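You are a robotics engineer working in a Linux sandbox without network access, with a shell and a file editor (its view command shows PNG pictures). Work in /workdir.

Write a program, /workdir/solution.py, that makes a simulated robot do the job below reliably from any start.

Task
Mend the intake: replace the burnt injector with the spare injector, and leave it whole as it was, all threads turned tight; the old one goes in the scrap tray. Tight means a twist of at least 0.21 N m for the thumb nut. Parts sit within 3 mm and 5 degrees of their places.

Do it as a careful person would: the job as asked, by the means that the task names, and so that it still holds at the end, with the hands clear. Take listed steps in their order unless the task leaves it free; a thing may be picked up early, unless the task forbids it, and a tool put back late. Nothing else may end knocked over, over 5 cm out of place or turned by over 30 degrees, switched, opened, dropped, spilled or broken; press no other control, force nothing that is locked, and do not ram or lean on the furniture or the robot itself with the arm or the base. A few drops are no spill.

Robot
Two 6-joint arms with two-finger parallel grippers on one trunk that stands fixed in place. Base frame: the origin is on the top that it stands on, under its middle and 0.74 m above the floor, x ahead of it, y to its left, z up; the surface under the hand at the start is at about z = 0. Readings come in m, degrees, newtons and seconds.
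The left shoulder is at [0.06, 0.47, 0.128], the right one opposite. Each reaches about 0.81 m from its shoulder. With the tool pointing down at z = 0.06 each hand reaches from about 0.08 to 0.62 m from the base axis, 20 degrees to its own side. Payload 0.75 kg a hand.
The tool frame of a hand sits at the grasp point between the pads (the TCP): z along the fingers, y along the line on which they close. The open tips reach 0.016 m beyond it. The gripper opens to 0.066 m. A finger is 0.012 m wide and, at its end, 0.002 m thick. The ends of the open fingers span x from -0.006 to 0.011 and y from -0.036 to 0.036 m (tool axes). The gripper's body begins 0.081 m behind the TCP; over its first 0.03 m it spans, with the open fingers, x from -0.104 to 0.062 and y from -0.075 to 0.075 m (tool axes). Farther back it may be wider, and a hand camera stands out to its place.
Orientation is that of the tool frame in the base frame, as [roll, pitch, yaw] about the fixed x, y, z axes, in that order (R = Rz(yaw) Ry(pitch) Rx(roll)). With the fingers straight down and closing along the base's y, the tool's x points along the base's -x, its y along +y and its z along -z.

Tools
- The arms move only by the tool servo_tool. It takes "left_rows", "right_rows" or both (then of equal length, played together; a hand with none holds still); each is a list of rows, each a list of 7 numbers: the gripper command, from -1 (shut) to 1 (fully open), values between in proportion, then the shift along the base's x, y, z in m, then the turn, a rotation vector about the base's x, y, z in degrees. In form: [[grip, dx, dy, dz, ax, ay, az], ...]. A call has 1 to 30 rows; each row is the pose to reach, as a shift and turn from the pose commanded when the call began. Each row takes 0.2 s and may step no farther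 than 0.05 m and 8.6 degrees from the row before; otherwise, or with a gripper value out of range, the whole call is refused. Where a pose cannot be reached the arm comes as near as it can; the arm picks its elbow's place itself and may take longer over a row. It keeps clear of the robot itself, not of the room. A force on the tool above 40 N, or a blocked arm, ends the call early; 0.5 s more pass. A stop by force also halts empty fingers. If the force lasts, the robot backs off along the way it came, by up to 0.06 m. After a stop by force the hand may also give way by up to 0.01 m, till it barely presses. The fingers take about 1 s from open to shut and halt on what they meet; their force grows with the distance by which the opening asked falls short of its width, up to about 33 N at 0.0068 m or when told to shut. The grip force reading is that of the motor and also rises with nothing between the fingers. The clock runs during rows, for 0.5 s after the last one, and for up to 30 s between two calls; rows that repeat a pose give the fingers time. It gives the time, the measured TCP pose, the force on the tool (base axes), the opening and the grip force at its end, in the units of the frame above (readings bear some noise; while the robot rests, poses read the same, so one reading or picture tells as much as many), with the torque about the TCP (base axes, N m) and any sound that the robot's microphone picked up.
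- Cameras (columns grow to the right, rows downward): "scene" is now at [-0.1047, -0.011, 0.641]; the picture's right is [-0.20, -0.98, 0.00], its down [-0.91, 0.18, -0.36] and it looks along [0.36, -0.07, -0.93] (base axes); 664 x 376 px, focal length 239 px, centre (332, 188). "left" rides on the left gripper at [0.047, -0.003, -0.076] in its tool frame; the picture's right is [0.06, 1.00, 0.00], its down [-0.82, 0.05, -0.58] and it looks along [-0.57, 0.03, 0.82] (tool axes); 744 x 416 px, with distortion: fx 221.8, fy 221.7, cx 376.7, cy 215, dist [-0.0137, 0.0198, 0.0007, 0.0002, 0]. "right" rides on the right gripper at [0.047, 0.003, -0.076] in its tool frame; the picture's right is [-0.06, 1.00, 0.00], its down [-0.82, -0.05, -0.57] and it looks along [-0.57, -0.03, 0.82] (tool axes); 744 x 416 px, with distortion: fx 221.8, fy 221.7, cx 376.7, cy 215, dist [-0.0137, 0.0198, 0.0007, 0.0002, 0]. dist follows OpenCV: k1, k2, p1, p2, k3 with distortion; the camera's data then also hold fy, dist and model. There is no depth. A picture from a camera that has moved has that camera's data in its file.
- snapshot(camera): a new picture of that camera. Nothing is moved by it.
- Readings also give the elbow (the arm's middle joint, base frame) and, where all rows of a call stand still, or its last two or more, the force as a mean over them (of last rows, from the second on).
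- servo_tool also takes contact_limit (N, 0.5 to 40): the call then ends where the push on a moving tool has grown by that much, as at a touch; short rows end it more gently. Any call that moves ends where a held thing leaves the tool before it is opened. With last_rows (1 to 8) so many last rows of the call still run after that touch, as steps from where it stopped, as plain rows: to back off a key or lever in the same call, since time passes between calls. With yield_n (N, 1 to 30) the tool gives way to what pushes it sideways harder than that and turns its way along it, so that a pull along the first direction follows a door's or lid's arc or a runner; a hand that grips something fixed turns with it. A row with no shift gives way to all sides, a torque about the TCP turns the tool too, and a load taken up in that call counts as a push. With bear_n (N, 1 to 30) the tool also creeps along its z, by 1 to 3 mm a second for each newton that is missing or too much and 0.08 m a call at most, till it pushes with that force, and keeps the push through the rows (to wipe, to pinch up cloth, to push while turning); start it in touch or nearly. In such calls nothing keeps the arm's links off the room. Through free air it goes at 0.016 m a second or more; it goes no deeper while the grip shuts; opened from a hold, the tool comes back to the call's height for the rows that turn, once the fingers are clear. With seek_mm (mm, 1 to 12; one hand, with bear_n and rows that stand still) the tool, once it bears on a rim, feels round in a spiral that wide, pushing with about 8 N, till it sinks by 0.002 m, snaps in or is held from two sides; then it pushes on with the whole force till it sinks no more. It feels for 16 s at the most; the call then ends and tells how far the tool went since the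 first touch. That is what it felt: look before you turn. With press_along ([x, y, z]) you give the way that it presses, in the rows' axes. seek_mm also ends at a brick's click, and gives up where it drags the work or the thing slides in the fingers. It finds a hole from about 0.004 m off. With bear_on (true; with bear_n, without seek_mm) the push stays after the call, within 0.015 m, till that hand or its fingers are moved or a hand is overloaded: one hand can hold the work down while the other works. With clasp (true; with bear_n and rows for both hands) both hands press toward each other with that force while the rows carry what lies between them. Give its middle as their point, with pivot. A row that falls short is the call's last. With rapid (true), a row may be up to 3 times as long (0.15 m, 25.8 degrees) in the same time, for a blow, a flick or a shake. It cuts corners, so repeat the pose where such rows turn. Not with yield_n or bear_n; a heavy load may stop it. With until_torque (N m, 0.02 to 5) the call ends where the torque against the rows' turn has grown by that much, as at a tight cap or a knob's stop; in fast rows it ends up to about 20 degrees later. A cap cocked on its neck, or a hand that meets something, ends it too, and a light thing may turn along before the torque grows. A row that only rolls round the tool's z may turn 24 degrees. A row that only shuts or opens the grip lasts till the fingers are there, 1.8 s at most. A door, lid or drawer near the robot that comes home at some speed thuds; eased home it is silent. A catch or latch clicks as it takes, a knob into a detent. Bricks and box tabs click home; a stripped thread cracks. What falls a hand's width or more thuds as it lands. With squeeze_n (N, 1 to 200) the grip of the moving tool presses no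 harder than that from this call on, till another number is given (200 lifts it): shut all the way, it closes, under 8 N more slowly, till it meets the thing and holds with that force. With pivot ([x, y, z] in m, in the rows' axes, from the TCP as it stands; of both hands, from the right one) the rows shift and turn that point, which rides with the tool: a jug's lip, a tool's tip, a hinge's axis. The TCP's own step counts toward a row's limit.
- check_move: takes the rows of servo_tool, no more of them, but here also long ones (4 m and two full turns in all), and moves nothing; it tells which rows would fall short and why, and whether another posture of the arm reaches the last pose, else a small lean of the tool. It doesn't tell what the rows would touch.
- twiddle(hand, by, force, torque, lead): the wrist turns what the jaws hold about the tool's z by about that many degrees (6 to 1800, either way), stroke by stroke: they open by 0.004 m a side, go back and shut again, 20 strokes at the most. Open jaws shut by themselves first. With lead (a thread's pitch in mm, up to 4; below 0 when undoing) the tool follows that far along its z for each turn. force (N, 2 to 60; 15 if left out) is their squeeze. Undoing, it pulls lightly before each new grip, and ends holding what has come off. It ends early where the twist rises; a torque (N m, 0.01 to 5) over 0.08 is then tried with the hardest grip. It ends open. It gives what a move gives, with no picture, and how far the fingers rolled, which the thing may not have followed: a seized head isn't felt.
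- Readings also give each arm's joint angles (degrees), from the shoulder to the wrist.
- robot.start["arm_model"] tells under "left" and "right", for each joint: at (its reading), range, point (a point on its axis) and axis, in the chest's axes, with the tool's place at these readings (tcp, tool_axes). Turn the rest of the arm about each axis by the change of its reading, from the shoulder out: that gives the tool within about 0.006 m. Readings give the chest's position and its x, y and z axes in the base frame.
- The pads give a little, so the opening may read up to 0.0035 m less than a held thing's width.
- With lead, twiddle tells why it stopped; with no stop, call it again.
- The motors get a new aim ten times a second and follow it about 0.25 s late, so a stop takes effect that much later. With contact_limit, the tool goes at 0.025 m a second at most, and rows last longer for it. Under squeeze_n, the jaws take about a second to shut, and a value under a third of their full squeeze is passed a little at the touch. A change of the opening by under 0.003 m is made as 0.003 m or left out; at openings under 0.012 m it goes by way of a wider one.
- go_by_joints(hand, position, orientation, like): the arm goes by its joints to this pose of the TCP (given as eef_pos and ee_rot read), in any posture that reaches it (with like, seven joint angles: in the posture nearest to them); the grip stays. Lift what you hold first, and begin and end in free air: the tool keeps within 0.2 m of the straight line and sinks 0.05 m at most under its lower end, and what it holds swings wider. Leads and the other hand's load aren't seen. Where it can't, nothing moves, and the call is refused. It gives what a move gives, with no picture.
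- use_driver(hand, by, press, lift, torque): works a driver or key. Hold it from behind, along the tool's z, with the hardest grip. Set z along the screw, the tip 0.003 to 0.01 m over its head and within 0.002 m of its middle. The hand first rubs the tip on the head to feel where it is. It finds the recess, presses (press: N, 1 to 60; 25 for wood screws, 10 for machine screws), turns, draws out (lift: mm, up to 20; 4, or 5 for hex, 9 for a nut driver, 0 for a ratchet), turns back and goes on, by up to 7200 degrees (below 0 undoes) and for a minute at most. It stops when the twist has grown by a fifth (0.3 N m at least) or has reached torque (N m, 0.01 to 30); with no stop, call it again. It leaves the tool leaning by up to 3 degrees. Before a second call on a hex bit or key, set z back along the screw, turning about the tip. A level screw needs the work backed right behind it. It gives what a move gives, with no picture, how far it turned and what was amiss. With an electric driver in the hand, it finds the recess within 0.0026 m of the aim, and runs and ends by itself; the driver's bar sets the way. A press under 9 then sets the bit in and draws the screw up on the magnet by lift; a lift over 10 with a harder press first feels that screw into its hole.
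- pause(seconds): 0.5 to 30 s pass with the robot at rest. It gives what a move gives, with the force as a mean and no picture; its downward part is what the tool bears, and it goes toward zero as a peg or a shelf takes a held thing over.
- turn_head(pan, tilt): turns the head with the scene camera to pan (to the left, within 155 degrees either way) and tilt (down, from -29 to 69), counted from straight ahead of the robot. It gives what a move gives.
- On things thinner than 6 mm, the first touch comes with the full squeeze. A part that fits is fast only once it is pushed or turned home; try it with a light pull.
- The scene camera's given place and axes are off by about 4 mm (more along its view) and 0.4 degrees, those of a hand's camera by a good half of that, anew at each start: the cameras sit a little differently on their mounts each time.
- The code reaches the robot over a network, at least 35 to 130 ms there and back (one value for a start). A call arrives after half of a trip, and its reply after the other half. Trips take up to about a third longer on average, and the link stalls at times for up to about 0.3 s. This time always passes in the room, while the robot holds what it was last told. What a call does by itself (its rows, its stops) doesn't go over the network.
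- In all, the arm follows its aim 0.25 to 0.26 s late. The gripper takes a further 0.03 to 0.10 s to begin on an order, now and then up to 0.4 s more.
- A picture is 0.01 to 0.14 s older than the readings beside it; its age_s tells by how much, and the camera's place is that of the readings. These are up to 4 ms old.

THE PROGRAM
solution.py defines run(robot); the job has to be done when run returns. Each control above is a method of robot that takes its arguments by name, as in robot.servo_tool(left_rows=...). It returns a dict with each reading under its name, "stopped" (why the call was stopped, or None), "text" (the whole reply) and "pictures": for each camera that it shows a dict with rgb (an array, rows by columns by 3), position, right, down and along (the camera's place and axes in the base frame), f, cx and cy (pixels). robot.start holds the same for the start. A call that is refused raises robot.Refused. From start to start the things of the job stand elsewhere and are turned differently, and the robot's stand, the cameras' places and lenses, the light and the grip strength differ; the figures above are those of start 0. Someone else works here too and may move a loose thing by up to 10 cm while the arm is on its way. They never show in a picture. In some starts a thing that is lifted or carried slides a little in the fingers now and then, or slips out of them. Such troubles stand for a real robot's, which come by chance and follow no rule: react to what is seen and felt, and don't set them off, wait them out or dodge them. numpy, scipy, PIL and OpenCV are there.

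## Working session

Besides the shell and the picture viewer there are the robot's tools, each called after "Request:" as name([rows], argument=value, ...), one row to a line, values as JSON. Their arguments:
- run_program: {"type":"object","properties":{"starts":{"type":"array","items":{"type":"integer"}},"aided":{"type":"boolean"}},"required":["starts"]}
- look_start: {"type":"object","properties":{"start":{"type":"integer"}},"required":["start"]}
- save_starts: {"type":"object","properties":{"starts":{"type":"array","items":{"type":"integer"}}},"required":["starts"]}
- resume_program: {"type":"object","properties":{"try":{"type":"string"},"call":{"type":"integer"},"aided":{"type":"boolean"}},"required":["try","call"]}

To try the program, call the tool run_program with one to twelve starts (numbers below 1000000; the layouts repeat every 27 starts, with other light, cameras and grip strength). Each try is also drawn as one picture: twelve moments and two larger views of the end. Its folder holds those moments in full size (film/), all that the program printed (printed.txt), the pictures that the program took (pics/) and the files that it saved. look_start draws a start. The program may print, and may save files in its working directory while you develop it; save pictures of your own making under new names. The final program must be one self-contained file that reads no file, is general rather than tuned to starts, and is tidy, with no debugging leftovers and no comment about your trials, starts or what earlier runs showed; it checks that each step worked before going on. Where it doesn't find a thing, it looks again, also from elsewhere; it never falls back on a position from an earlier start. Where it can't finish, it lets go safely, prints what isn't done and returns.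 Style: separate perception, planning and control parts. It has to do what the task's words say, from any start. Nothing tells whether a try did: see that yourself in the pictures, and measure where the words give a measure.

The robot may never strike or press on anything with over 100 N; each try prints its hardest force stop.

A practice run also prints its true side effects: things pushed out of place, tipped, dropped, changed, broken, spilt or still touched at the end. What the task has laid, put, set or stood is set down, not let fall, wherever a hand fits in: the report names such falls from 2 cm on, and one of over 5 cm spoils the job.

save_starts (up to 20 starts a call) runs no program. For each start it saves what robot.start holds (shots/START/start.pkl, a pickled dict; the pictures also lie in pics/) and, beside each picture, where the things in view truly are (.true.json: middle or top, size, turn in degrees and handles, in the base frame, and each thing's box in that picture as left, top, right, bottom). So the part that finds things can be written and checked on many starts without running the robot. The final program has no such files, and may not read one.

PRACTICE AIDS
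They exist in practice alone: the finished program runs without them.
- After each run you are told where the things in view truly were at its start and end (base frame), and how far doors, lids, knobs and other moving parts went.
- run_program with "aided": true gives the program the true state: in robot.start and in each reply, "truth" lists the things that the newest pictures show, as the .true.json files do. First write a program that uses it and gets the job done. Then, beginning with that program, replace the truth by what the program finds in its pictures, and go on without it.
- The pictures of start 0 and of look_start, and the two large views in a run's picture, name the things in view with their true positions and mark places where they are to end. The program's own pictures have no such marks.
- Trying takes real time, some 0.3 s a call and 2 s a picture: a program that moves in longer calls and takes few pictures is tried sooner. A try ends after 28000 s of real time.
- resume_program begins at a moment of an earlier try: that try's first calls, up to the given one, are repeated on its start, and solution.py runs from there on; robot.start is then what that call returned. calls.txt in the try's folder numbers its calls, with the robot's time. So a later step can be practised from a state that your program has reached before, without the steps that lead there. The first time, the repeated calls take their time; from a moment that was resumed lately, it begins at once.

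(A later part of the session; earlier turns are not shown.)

View /tmp/a.png

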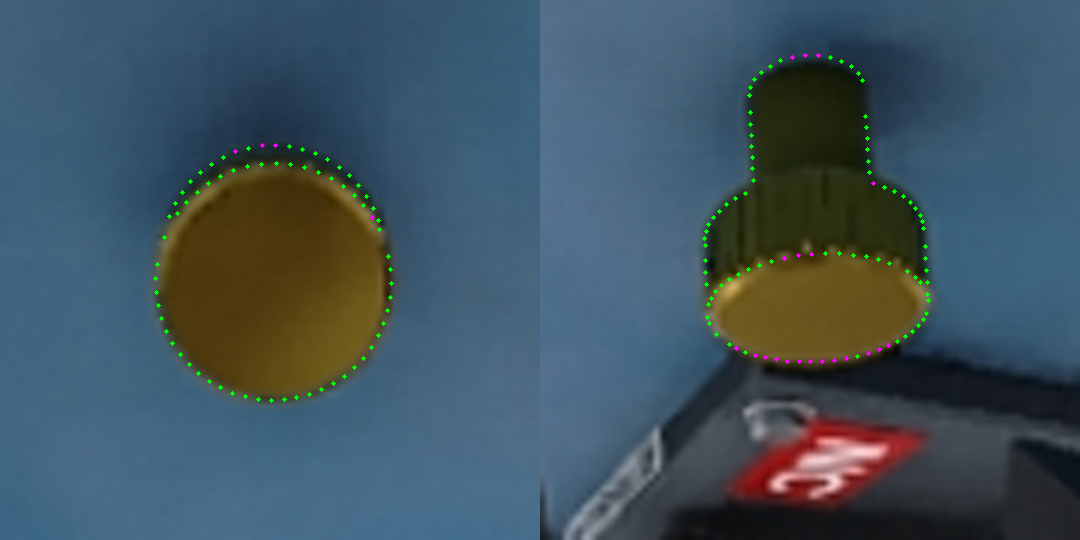

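```bash
cd /workdir/runs; awk -F'[][ ]+' '$2>=203 && $2<=262' 026_start32/dbg.txt | cut -c1-230; echo;  awk -F'[][ ]+' '$2>=170 && $2<=260' 026_start34/dbg.txt | cut -c1-230
```

```text
[203  311]   look#39 0.63/920 True [-0.2  0.3  0.3] [ 0.1  0.  -0. ]
[203  311]   track spare injector True [ 380.3 -148.1   67. ] y-179.7 t0.0 0.68/108 TRUE [ 387. -150.  100.] y90.0 t1
[203  311] TRANSFER fuel cap ('right', 'lean 0', 'yaw 45', 0.022, 0.013, 0.0) 0.0s
[206  316]   look#40 0.75/277 True [ 0.6 -0.9  0.3] [ 0.3 -0.1 -0.1]
[206  316]   track fuel cap True [ 461.7 -360.3   -0.1] y135.3 t0.0 0.88/152 TRUE [ 463. -359.   12.] y45.0 t0
[209  319]   look#41 0.77/202 True [ 0.2 -0.   0.3] [ 0.2  0.  -0.1]
[209  319]   track fuel cap True [ 461.4 -360.6    0.1] y135.3 t0.0 0.84/160 TRUE [ 463. -359.   12.] y45.0 t0
[211  321]   look#42 0.72/140 True [ 0.2 -0.3  0.6] [ 0.  -0.4 -0. ]
[211  321]   track fuel cap True [ 461.6 -360.6    0.6] y135.2 t0.0 0.76/159 TRUE [ 463. -359.   12.] y45.0 t0
[215  326]   shut True 20.5 32.9 [ 463.2 -358.9   21.2]
[216  328] SPOT [ 380.2 -148.2  121. ] y-179.5 t0.0 lean 0   0.0s
[218  331]   look#43 0.69/508 True [-0.5 -0.9  0.2] [-0.1 -0.1 -0.1]
[218  331]   inhand True 0.73/155 0.73/154 [-0.4 -0.1  0. ] [ 0.  -0.9  0. ] [ 377.8 -148.2  156.5] y-179.6 t0.5 TRUE [ 378. -144.  168.] y90.0 t1
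[220  333]   look#44 0.62/506 True [ 0.2 -0.4 -0.6] [ 0.  -0.1 -0.1]
[220  333]   inhand True 0.69/152 0.69/152 [-0.2 -0.   0.2] [ 0.  -0.1  0.1] [ 380.1 -148.   143.1] y-179.6 t0.1 TRUE [ 380. -144.  154.] y90.0 t1
[227  340]   press True from [-0.1  0.2 22.1] to [ 0.4 -1.6  4.5] F [ 0.8 -1.3  9.4]
[229  342]   look#45 0.62/498 True [-0.1 -0.2  0.4] [-0.   0.  -0.1]
[229  342]   inhand True 0.54/138 0.71/136 [-2.4  0.1 -0.6] [ -0.  -10.7  -0.7] [ 379.5 -146.   142. ] y-179.0 t10.4 TRUE [ 380. -144.  154.] y90.0 t10
[236  349]   press True from [-0.3  0.4 23.2] to [ 0.6 -1.4 11.3] F [-0.4 -2.4  7.1]
[238  350]   look#46 0.64/367 True [-0.4  0.1  0.1] [-0.1 -0.1 -0.1]
[238  350]   inhand True 0.59/138 0.76/133 [-2.1  0.1 -0.9] [ 0.1 -9.5 -0.5] [ 380.2 -146.3  142.3] y-178.9 t9.2 TRUE [ 380. -144.  154.] y90.0 t9
[242  355]   press True from [ 0.4  0.3 22.2] to [ 1.   0.3 18. ] F [6.  4.5 6.3]
[244  356]   look#47 0.67/278 True [-0.  -0.6  0.8] [ 0.  -0.1  0.1]
[244  356]   inhand True 0.75/135 0.76/136 [-0.2  0.1 -0.2] [-0.1 -0.8  0.1] [ 381.1 -147.4  144.9] y-179.5 t0.8 TRUE [ 381. -144.  157.] y90.0 t1
[256  367]   press True from [ 0.6  0.5 22.5] to [ 0.2 -0.8  0.6] F [ 2.7  4.3 12.7]
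[260  371]   look#48 0.72/406 True [ 0.2 -0.3 -0.2] [-0.2  0.  -0. ]
[260  371]   track fuel cap True [ 379.6 -149.   121.8] y179.6 t0.0 0.73/117 TRUE [ 380. -146.  133.] y89.0 t1
[261  371]   look#49 0.71/524 True [0.3 0.9 0.1] [-0.3  0.2  0. ]
[261  371] TRANSFER thumb nut ('right', 'lean 0', 'yaw 51', 0.028, 0.013, 0.0) 0.0s

[180  283]   press True from [-0.1 -0.7 26.7] to [0.3 0.6 0.1] F [ 0.8 -2.1 10.7]
[184  286]   look#35 0.66/917 True [-0.  -0.1  0.2] [-0.  0. -0.]
[184  286]   track spare injector True [125.4  49.3  65.9] y-0.6 t0.0 0.66/140 TRUE [113.  50. 100.] y-90.0 t1
[184  286] TRANSFER fuel cap ('left', 'lean 0', 'yaw -45', 0.022, 0.013, 0.0) 0.0s
[187  292]   look#36 0.29/93 0.34/91 False [0. 0. 0.] [0. 0. 0.]
[187  292]   track fuel cap True [300.9 279.7   0.2] y45.2 t0.0 0.86/157 TRUE [299. 277.  12.] y-45.0 t0
[189  294]   look#37 0.38/61 0.38/61 True [-0.3 -0.   0.2] [0.  0.1 0. ]
[189  294]   track fuel cap True [300.5 279.8   0.4] y45.1 t0.0 0.86/152 TRUE [299. 277.  12.] y-45.0 t0
[191  296]   look#38 0.00/0 False [0. 0. 0.] [0. 0. 0.]
[191  296]   track fuel cap True [300.8 279.9   0.2] y45.1 t0.0 0.78/165 TRUE [299. 277.  12.] y-45.0 t0
[192  297]   shut True 20.6 33.1 [303.1 278.4  22.1]
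[193  300] SPOT [125.2  49.5 121.2] y0.0 t0.0 lean 0   0.0s
[195  304]   look#39 0.63/484 True [0.  1.2 0.1] [-0.   0.1 -0.2]
[195  304]   inhand True 0.64/150 0.64/151 [-0.1  0.  -0.2] [-0.  -0.6  0.5] [122.7  50.4 157.3] y-1.0 t0.4 TRUE [118.  45. 169.] y-91.0 t1
[197  306]   look#40 0.61/484 True [0.1 0.4 0.1] [-0.1  0.1 -0.1]
[197  306]   inhand True 0.64/149 0.64/150 [ 0.   0.1 -0. ] [-0. -0. -0.] [124.9  49.4 143.8] y-0.2 t0.3 TRUE [119.  44. 155.] y-90.0 t1
[204  312]   press True from [-0.3  0.  22.7] to [0.2 2.2 6.1] F [-0.7  1.3 12.1]
[206  314]   look#41 0.63/470 True [-0.1  0.4  0.1] [ 0.   0.1 -0. ]
[206  314]   inhand True 0.39/149 0.70/134 [-3.2 -0.1 -0.7] [  0.  -13.9  -0.2] [125.6  46.7 143.3] y0.2 t13.4 TRUE [120.  44. 155.] y-90.0 t13
[210  318]   press True from [ 0.7  0.1 22.4] to [ 0.1  0.2 17.4] F [0.  0.2 7. ]
[212  319]   look#42 0.66/337 True [-0.   0.2  0.3] [ 0.1  0.1 -0. ]
[212  319]   inhand True 0.68/132 0.68/131 [-0.2  0.   0.3] [-0.   0.1  0.1] [125.3  49.8 141.9] y0.1 t0.7 TRUE [120.  45. 153.] y-90.0 t1
[216  323]   press True from [-0.2  0.2 21.9] to [-0.9 -0.2 17. ] F [-0.5  0.1  5.9]
[218  324]   look#43 0.68/346 True [ 0.1  0.2 -0.1] [0.  0.  0.1]
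[218  324]   inhand True 0.66/133 0.66/133 [ 0.1  0.  -0. ] [-0.  -0.1 -0. ] [124.7  49.2 142.8] y0.0 t0.2 TRUE [119.  44. 154.] y-90.0 t0
[229  333]   press True from [-0.1 -0.5 23.8] to [ 0.8  0.6 -0.2] F [1.1 4.5 4.3]
[233  336]   look#44 0.70/413 True [-0.1 -0.1 -0.2] [ 0.2 -0.   0. ]
[233  336]   track fuel cap True [124.3  49.9 121.4] y0.1 t0.0 0.80/117 TRUE [119.  45. 133.] y-90.0 t1
[234  336]   look#45 0.68/553 True [ 0.9 -0.3 -0. ] [ 0.1  0.4 -0. ]
[234  336] TRANSFER thumb nut ('left', 'lean 0', 'yaw -48', 0.028, 0.013, 0.0) 0.0s
[237  342]   look#46 0.54/294 True [-0.2  0.4 -0.4] [ 0.1 -0.1  0.1]
[237  342]   track thumb nut True [219.  241.3  -0.3] y-138.2 t0.0 0.78/74 TRUE [214. 241.  16.] y-44.0 t0
[241  346]   look#47 0.57/217 True [-0.1 -0.1 -0.2] [0.3 0.  0. ]
[241  346]   track thumb nut True [219.1 240.9  -0.9] y-138.2 t0.0 0.91/74 TRUE [214. 241.  16.] y-44.0 t0
[244  349]   look#48 0.68/127 True [ 0.4 -0.4 -0.4] [ 0.1  0.1 -0.1]
[244  349]   track thumb nut True [219.5 240.7  -0.9] y-138.2 t0.0 0.91/75 TRUE [214. 241.  16.] y-44.0 t0
[245  351]   shut True 26.8 33.4 [221.9 239.   32.7]
[246  353] SPOT [125.2  13.5 134.7] y-150.0 t0.0 lean 0   0.0s
[248  356]   look#49 0.57/599 True [0.4 0.  0.5] [0.2 0.5 0. ]
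[248  356]   inhand True 0.69/79 0.71/77 [-0.2 -0.  -0.3] [ 0.   0.4 -0. ] [122.2  12.9 157.3] y-150.1 t1.0 TRUE [116.  13. 172.] y-56.0 t1
[250  358]   look#50 0.56/553 True [-0.1 -0.   0.1] [ 0.1  0.1 -0. ]
[250  358]   inhand True 0.64/77 0.64/77 [ 0.  -0.  -0.1] [ 0. -0.  0.] [124.5  13.4 139.3] y-150.1 t0.8 TRUE [119.  14. 154.] y-56.0 t0
[256  363]   press True from [-0.5 -0.1  9.6] to [ 0.7 -0.2 -0.2] F [ 0.7 -6.2  6.8]
[260  367]   look#51 0.59/573 True [ 0.4 -0.2  0.1] [ 0.1  0.2 -0.1]
[260  367]   track thumb nut True [125.5  13.5 133.8] y-150.0 t0.0 0.79/76 TRUE [120.  14. 149.] y-56.0 t0
[260  367] STROKES Strokes(hand='left', tight_end=np.int64(-160), loose_end=np.int64(160))
```

```bash
cd /workdir/runs; awk -F'[][ ]+' '$2>=183 && $2<=205' 026_start51/dbg.txt | cut -c1-230; echo;  grep -A12 "TRANSFER spare" 026_start37/dbg.txt | cut -c1-200 | head -5; grep -E "press|inhand" 026_start37/dbg.txt | cut -c1-200
```

```text
[187  294]   look#36 0.48/125 True [-0.5  0.2 -0.2] [-0.1 -0.2  0. ]
[187  294]   track fuel cap False [ 178.5 -200.9    0.2] y-45.1 t0.0 0.05/177 0.07/178 TRUE [ 153. -267.   12.] y-140.0 t0
[189  297] Setback while trying to fit the fuel cap: the fuel cap isn't where it was.
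[190  297]   look#37 0.57/223 True [ 0.2 -0.3  0.4] [-0.1 -0.1 -0. ]
[190  297]   track fuel cap True [ 156.7 -260.     0. ] y-50.5 t0.0 0.73/95 TRUE [ 153. -267.   12.] y-140.0 t0
[190  297]   find#37 fuel cap True [ 156.7 -260.     0. ] y-50.5 t0.0 0.25/111 0.55/95 0.73/95 0.25/114 0.35/138 0.73/95 TRUE [ 153. -267.   12.] y-140.0 t0
[190  297] TRANSFER fuel cap ('right', 'lean 0', 'yaw 39', 0.022, 0.013, 0.0) 0.0s
[193  303]   look#38 0.61/43 False [0. 0. 0.] [0. 0. 0.]
[193  303]   track fuel cap True [ 156.3 -259.2   -0.1] y-50.1 t0.0 0.91/147 TRUE [ 153. -267.   12.] y-140.0 t0
[195  305]   look#39 0.49/31 False [0. 0. 0.] [0. 0. 0.]
[195  305]   track fuel cap True [ 156.4 -259.1   -0.2] y-50.0 t0.0 0.83/149 TRUE [ 153. -267.   12.] y-140.0 t0
[197  306]   look#40 0.00/0 False [0. 0. 0.] [0. 0. 0.]
[197  306]   track fuel cap True [ 156.2 -258.8   -0. ] y-50.0 t0.0 0.78/159 TRUE [ 153. -267.   12.] y-140.0 t0
[199  308]   shut True 20.5 33.0 [ 158.3 -257.1   22.1]
[200  311] SPOT [120.1 -46.  120.9] y-0.2 t0.0 lean 0   0.0s
[202  314]   look#41 0.63/517 True [ 0.4 -0.9 -0.5] [-0.1 -0.1 -0. ]
[202  314]   inhand True 0.68/157 0.68/158 [ 0.2 -0.  -0. ] [ 0.   0.6 -0.1] [120.7 -47.3 154.6] y-0.2 t1.2 TRUE [121. -56. 167.] y-90.0 t1
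[204  316]   look#42 0.65/520 True [ 0.3 -0.1  0.1] [ 0.1  0.1 -0. ]
[204  316]   inhand True 0.67/151 0.67/151 [ 0.  -0.   0.1] [0.  0.1 0.1] [120.5 -46.5 141.5] y-0.2 t0.7 TRUE [120. -55. 153.] y-90.0 t0

[186  256] TRANSFER spare injector ('left', 'lean 0', 'yaw 154', 0.0196, 0.013, 2.0) 0.1s
[190  266]   look#36 0.63/771 True [ 1.3 -0.4  0.2] [-0.1 -0.3  0.2]
[190  266]   track spare injector True [193.7  39.6   0.7] y3.2 t0.0 0.76/121 TRUE [188.  40.  34.] y-87.0 t0
[193  269]   look#37 0.58/667 True [ 0.1 -0.   0. ] [-0.1  0.  -0. ]
[193  269]   track spare injector True [193.6  39.6   1.1] y3.3 t0.0 0.75/129 TRUE [188.  40.  34.] y-87.0 t0
[128  184]   inhand True 0.73/80 0.73/80 [ 1.5 -0.   1.1] [0.  0.3 0. ] [-23.8 241.1  19.6] y-0.3 t0.5 TRUE [-21. 242.  35.] y162.0 t0
[130  186]   inhand True 0.73/80 0.72/80 [ 0.  -0.   0.1] [-0.  0.  0.] [-21.7 239.3   3.9] y0.1 t0.2 TRUE [-19. 240.  20.] y162.0 t0
[134  191]   press True from [0.3 0.4 4.3] to [ 0.  -1.3 -0.7] F [ 1.1  2.9 19.2]
[151  215]   inhand True 0.64/174 0.63/172 [ 0.5  0.2 -0.8] [-0.1  0.4 -0.1] [138.5 119.9  21.4] y-134.2 t0.8 TRUE [137. 124.  34.] y135.0 t1
[153  217]   inhand True 0.59/175 0.59/176 [-0.1 -0.  -0.3] [-0.  -0.3 -0. ] [139.5 122.    3.6] y-135.3 t0.5 TRUE [138. 126.  16.] y134.0 t0
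[157  222]   press True from [ 0.3 -0.6  5.4] to [-0.1  0.   0.1] F [-2.   1.1 10.2]
[174  245]   inhand False 0.34/112 0.34/110 [0. 0. 0.] [0. 0. 0.] [117.5 252.7  25.7] y-152.6 t0.1 TRUE [127. 257.  60.] y111.0 t1
[176  247]   inhand True 0.32/110 0.36/110 [ 0.4 -0.   0.9] [ 0.   2.5 -0.9] [115.  251.8   7.9] y-152.6 t2.5 TRUE [125. 256.  43.] y110.0 t1
[182  253]   press True from [ 0.5 -0.5  3.7] to [ 0.5 -2.2 -1. ] F [-0.2  4.9 24.5]
[204  286]   inhand True 0.57/111 0.54/113 [-0.   0.1  0.1] [-0.  -0.1 -0.2] [ 26.5  96.7 112. ] y-179.7 t0.3 TRUE [ 36.  98. 145.] y86.0 t1
[206  288]   inhand True 0.57/110 0.59/111 [-0.1  0.1  0.1] [-0.1 -0.  -0.3] [26.6 97.6 90.9] y-179.4 t0.2 TRUE [ 36.  98. 123.] y86.0 t1
[216  298]   press True from [-0.4 -0.3 25.7] to [0.3 0.  1.8] F [ 0.4 -1.5 11. ]
[233  317]   inhand True 0.54/116 0.54/121 [ 0.7 -0.1 -0.1] [-0.   1.2  0.1] [ 27.   98.7 107.9] y-179.9 t1.3 TRUE [ 37.  99. 140.] y84.0 t2
[235  319]   inhand True 0.54/118 0.54/122 [-0.1 -0.   0.1] [-0.  -0.1  0.1] [29.2 99.  93.5] y-179.6 t0.1 TRUE [ 38. 100. 126.] y85.0 t1
[246  330]   press True from [ 0.3  0.6 26.7] to [ 0.1 -0.   1.8] F [ 0.4  1.6 15.5]
[265  350]   inhand True 0.57/111 0.56/115 [-0.8  0.1 -0.4] [-0.   0.   0.1] [ 28.5  99.6 108.1] y179.6 t0.3 TRUE [ 38. 100. 140.] y82.0 t1
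[267  352]   inhand True 0.58/112 0.58/115 [-0.1  0.   0.2] [0.  0.1 0.1] [28.6 98.9 94. ] y-179.9 t0.1 TRUE [ 38.  99. 126.] y83.0 t1
[277  362]   press True from [ 0.5  0.4 28.1] to [-0.1 -0.1  1.8] F [-1.8  2.  14.7]
[293  381]   inhand True 0.52/118 0.47/116 [-0.9  0.1 -0.8] [ 0.   0.7 -0. ] [ 27.7  96.5 106.9] y179.9 t0.7 TRUE [ 37.  96. 139.] y81.0 t2
[295  383]   inhand True 0.55/109 0.54/112 [-0.2 -0.   0.1] [ 0.1 -0.   0.1] [27.7 97.9 93.3] y-179.7 t0.1 TRUE [ 37.  98. 126.] y81.0 t1
[305  392]   press True from [-0.4 -0.4 27.4] to [-0.1  0.1  1.7] F [-0.6  0.8 14. ]
[323  413]   inhand True 0.52/118 0.53/114 [-1.1  0.  -0.8] [ 0.1 -0.2 -0.2] [ 27.4  96.4 107.2] y-179.7 t0.3 TRUE [ 37.  97. 140.] y88.0 t1
[325  415]   inhand True 0.58/114 0.56/118 [ 0.2  0.  -0.1] [ 0.   0.1 -0.2] [27.6 98.9 90.8] y-179.5 t0.4 TRUE [ 37.  99. 123.] y88.0 t1
[338  428]   press True from [ 0.2  1.5 26.3] to [0.1 0.3 1.7] F [-0.2 -0.2 12.4]
[353  448]   inhand True 0.63/182 0.63/186 [ 0.6  0.1 -0.9] [ 0.   0.7 -3.7] [ 31.2 100.  155.2] y-176.2 t0.6 TRUE [ 33. 107. 168.] y94.0 t0
[355  450]   inhand True 0.64/179 0.63/179 [ 0.1  0.1 -0.2] [-0.1 -0.  -0.4] [ 27.8  97.6 144.3] y-179.5 t0.1 TRUE [ 30. 104. 156.] y91.0 t1
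[364  459]   press True from [-0.2 -0.7 23.5] to [-0.1 -1.  -0.5] F [ 0.1 -1.8 11.1]
[381  484]   inhand True 0.68/81 0.67/80 [-0.1  0.  -0. ] [-0.   0.5 -0. ] [ 26.4 137.1 157.7] y150.6 t1.2 TRUE [ 28. 139. 175.] y-175.0 t1
[383  486]   inhand True 0.70/77 0.70/80 [ 0.   0.1 -0.1] [ 0.  0. -0.] [ 28.2 135.3 144.4] y150.5 t0.1 TRUE [ 30. 137. 161.] y-175.0 t0
[392  495]   press True from [-0.2 -0.3 10.6] to [ 0.3 -0.4 -1.8] F [ 0.3  2.3 13.4]
```

```bash
cd /workdir/runs; awk -F'[][ ]+' '$2>=186 && $2<=345' 026_start37/dbg.txt | cut -c1-200 | grep -v look#
```

```text
[186  256]   track burnt injector True [116.4 251.5   1.8] y-162.7 t0.0 0.51/123 0.58/131 TRUE [125. 255.  38.] y107.0 t0
[186  256] TRANSFER spare injector ('left', 'lean 0', 'yaw 154', 0.0196, 0.013, 2.0) 0.1s
[190  266]   track spare injector True [193.7  39.6   0.7] y3.2 t0.0 0.76/121 TRUE [188.  40.  34.] y-87.0 t0
[193  269]   track spare injector True [193.6  39.6   1.1] y3.3 t0.0 0.75/129 TRUE [188.  40.  34.] y-87.0 t0
[196  272]   track spare injector True [193.4  39.6   1. ] y2.7 t0.0 0.68/139 TRUE [188.  40.  34.] y-87.0 t0
[200  277]   shut True 18.2 32.6 [191.7  41.2  57.1]
[201  279] SPOT [28.  98.4 65.9] y-179.8 t0.0 lean 0   0.0s
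[204  286]   inhand True 0.57/111 0.54/113 [-0.   0.1  0.1] [-0.  -0.1 -0.2] [ 26.5  96.7 112. ] y-179.7 t0.3 TRUE [ 36.  98. 145.] y86.0 t1
[206  288]   inhand True 0.57/110 0.59/111 [-0.1  0.1  0.1] [-0.1 -0.  -0.3] [26.6 97.6 90.9] y-179.4 t0.2 TRUE [ 36.  98. 123.] y86.0 t1
[216  298]   press True from [-0.4 -0.3 25.7] to [0.3 0.  1.8] F [ 0.4 -1.5 11. ]
[220  302]   track spare injector True [28.  98.3 67.4] y175.8 t0.0 0.65/114 TRUE [ 37.  99. 100.] y85.0 t0
[220  302] TRANSFER spare injector ('left', 'lean 0', 'yaw -34', 0.0196, 0.013, 2.0) 0.1s
[223  305]   track spare injector True [27.8 98.2 67.4] y176.8 t0.0 0.68/117 TRUE [ 37.  99. 100.] y85.0 t0
[225  307]   track spare injector True [27.9 98.4 67.8] y176.7 t0.0 0.63/122 TRUE [ 37.  99. 100.] y85.0 t0
[227  310]   track spare injector True [27.8 98.4 67.6] y174.7 t0.0 0.56/138 0.58/136 TRUE [ 37.  99. 100.] y85.0 t0
[230  313]   shut True 18.2 32.8 [ 30.3  96.7 125.4]
[231  316] SPOT [28.  98.4 65.9] y-179.8 t0.0 lean 0   0.0s
[233  317]   inhand True 0.54/116 0.54/121 [ 0.7 -0.1 -0.1] [-0.   1.2  0.1] [ 27.   98.7 107.9] y-179.9 t1.3 TRUE [ 37.  99. 140.] y84.0 t2
[235  319]   inhand True 0.54/118 0.54/122 [-0.1 -0.   0.1] [-0.  -0.1  0.1] [29.2 99.  93.5] y-179.6 t0.1 TRUE [ 38. 100. 126.] y85.0 t1
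[246  330]   press True from [ 0.3  0.6 26.7] to [ 0.1 -0.   1.8] F [ 0.4  1.6 15.5]
[250  334]   track spare injector True [28.  98.3 67.1] y176.5 t0.0 0.67/118 TRUE [ 37.  99. 100.] y84.0 t0
[250  334] TRANSFER spare injector ('left', 'lean 0', 'yaw -34', 0.0196, 0.013, 2.0) 0.0s
[253  337]   track spare injector True [27.8 98.2 67.1] y176.6 t0.0 0.66/117 TRUE [ 37.  99. 100.] y84.0 t0
[255  339]   track spare injector True [27.9 98.3 67.5] y174.9 t0.0 0.64/119 TRUE [ 37.  99. 100.] y84.0 t0
[258  342]   track spare injector True [27.8 98.2 67.4] y173.9 t0.0 0.56/149 0.57/139 TRUE [ 37.  99. 100.] y84.0 t0
[262  346]   shut True 17.9 32.6 [ 30.   96.3 124.3]
[263  349] SPOT [28.  98.4 65.9] y-179.8 t0.0 lean 0   0.0s
[265  350]   inhand True 0.57/111 0.56/115 [-0.8  0.1 -0.4] [-0.   0.   0.1] [ 28.5  99.6 108.1] y179.6 t0.3 TRUE [ 38. 100. 140.] y82.0 t1
[267  352]   inhand True 0.58/112 0.58/115 [-0.1  0.   0.2] [0.  0.1 0.1] [28.6 98.9 94. ] y-179.9 t0.1 TRUE [ 38.  99. 126.] y83.0 t1
[277  362]   press True from [ 0.5  0.4 28.1] to [-0.1 -0.1  1.8] F [-1.8  2.  14.7]
[281  366]   track spare injector True [27.9 98.2 66.9] y175.2 t0.0 0.69/113 TRUE [ 37.  99. 100.] y83.0 t0
[281  366] TRANSFER spare injector ('left', 'lean 0', 'yaw -35', 0.0196, 0.013, 2.0) 0.1s
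[284  369]   track spare injector True [27.6 98.  67.1] y175.1 t0.0 0.69/116 TRUE [ 37.  99. 100.] y83.0 t0
[286  371]   track spare injector True [27.6 98.2 67.7] y175.0 t0.0 0.66/126 TRUE [ 37.  99. 100.] y83.0 t0
[288  373]   track spare injector True [27.6 98.3 67.8] y171.0 t0.0 0.55/132 0.60/128 TRUE [ 37.  99. 100.] y83.0 t0
[290  376]   shut True 18.2 32.9 [ 29.7  97.1 125. ]
[291  379] SPOT [28.  98.4 65.9] y-179.8 t0.0 lean 0   0.0s
[293  381]   inhand True 0.52/118 0.47/116 [-0.9  0.1 -0.8] [ 0.   0.7 -0. ] [ 27.7  96.5 106.9] y179.9 t0.7 TRUE [ 37.  96. 139.] y81.0 t2
[295  383]   inhand True 0.55/109 0.54/112 [-0.2 -0.   0.1] [ 0.1 -0.   0.1] [27.7 97.9 93.3] y-179.7 t0.1 TRUE [ 37.  98. 126.] y81.0 t1
[305  392]   press True from [-0.4 -0.4 27.4] to [-0.1  0.1  1.7] F [-0.6  0.8 14. ]
[309  396]   track spare injector True [28.1 98.4 67.1] y172.6 t0.0 0.67/116 TRUE [ 37.  99. 100.] y81.0 t0
[309  396] TRANSFER spare injector ('left', 'lean 0', 'yaw -37', 0.0196, 0.013, 2.0) 0.0s
[312  399]   track spare injector True [27.8 98.3 66.9] y171.8 t0.0 0.64/117 TRUE [ 37.  99. 100.] y81.0 t0
[315  402]   track spare injector True [27.8 98.5 67.6] y171.2 t0.0 0.62/121 0.64/122 TRUE [ 37.  99. 100.] y81.0 t0
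[317  405]   track spare injector True [27.8 98.7 67.6] y169.5 t0.0 0.53/139 0.53/132 TRUE [ 37.  99. 100.] y81.0 t0
[320  409]   shut True 18.2 32.9 [ 29.4  98.2 124.3]
[321  412] SPOT [28.  98.4 65.9] y-179.8 t0.0 lean 0   0.0s
[323  413]   inhand True 0.52/118 0.53/114 [-1.1  0.  -0.8] [ 0.1 -0.2 -0.2] [ 27.4  96.4 107.2] y-179.7 t0.3 TRUE [ 37.  97. 140.] y88.0 t1
[325  415]   inhand True 0.58/114 0.56/118 [ 0.2  0.  -0.1] [ 0.   0.1 -0.2] [27.6 98.9 90.8] y-179.5 t0.4 TRUE [ 37.  99. 123.] y88.0 t1
[338  428]   press True from [ 0.2  1.5 26.3] to [0.1 0.3 1.7] F [-0.2 -0.2 12.4]
[342  431]   track spare injector True [28.1 98.6 66.6] y177.8 t0.0 0.64/114 TRUE [ 37. 100. 100.] y87.0 t0
[342  431] TRANSFER fuel cap ('left', 'lean 0', 'yaw -15', 0.022, 0.013, 2.0) 0.0s
[345  436]   track fuel cap True [139.9 121.6  -0.5] y-135.2 t0.0 0.76/180 TRUE [138. 126.  12.] y134.0 t0
```

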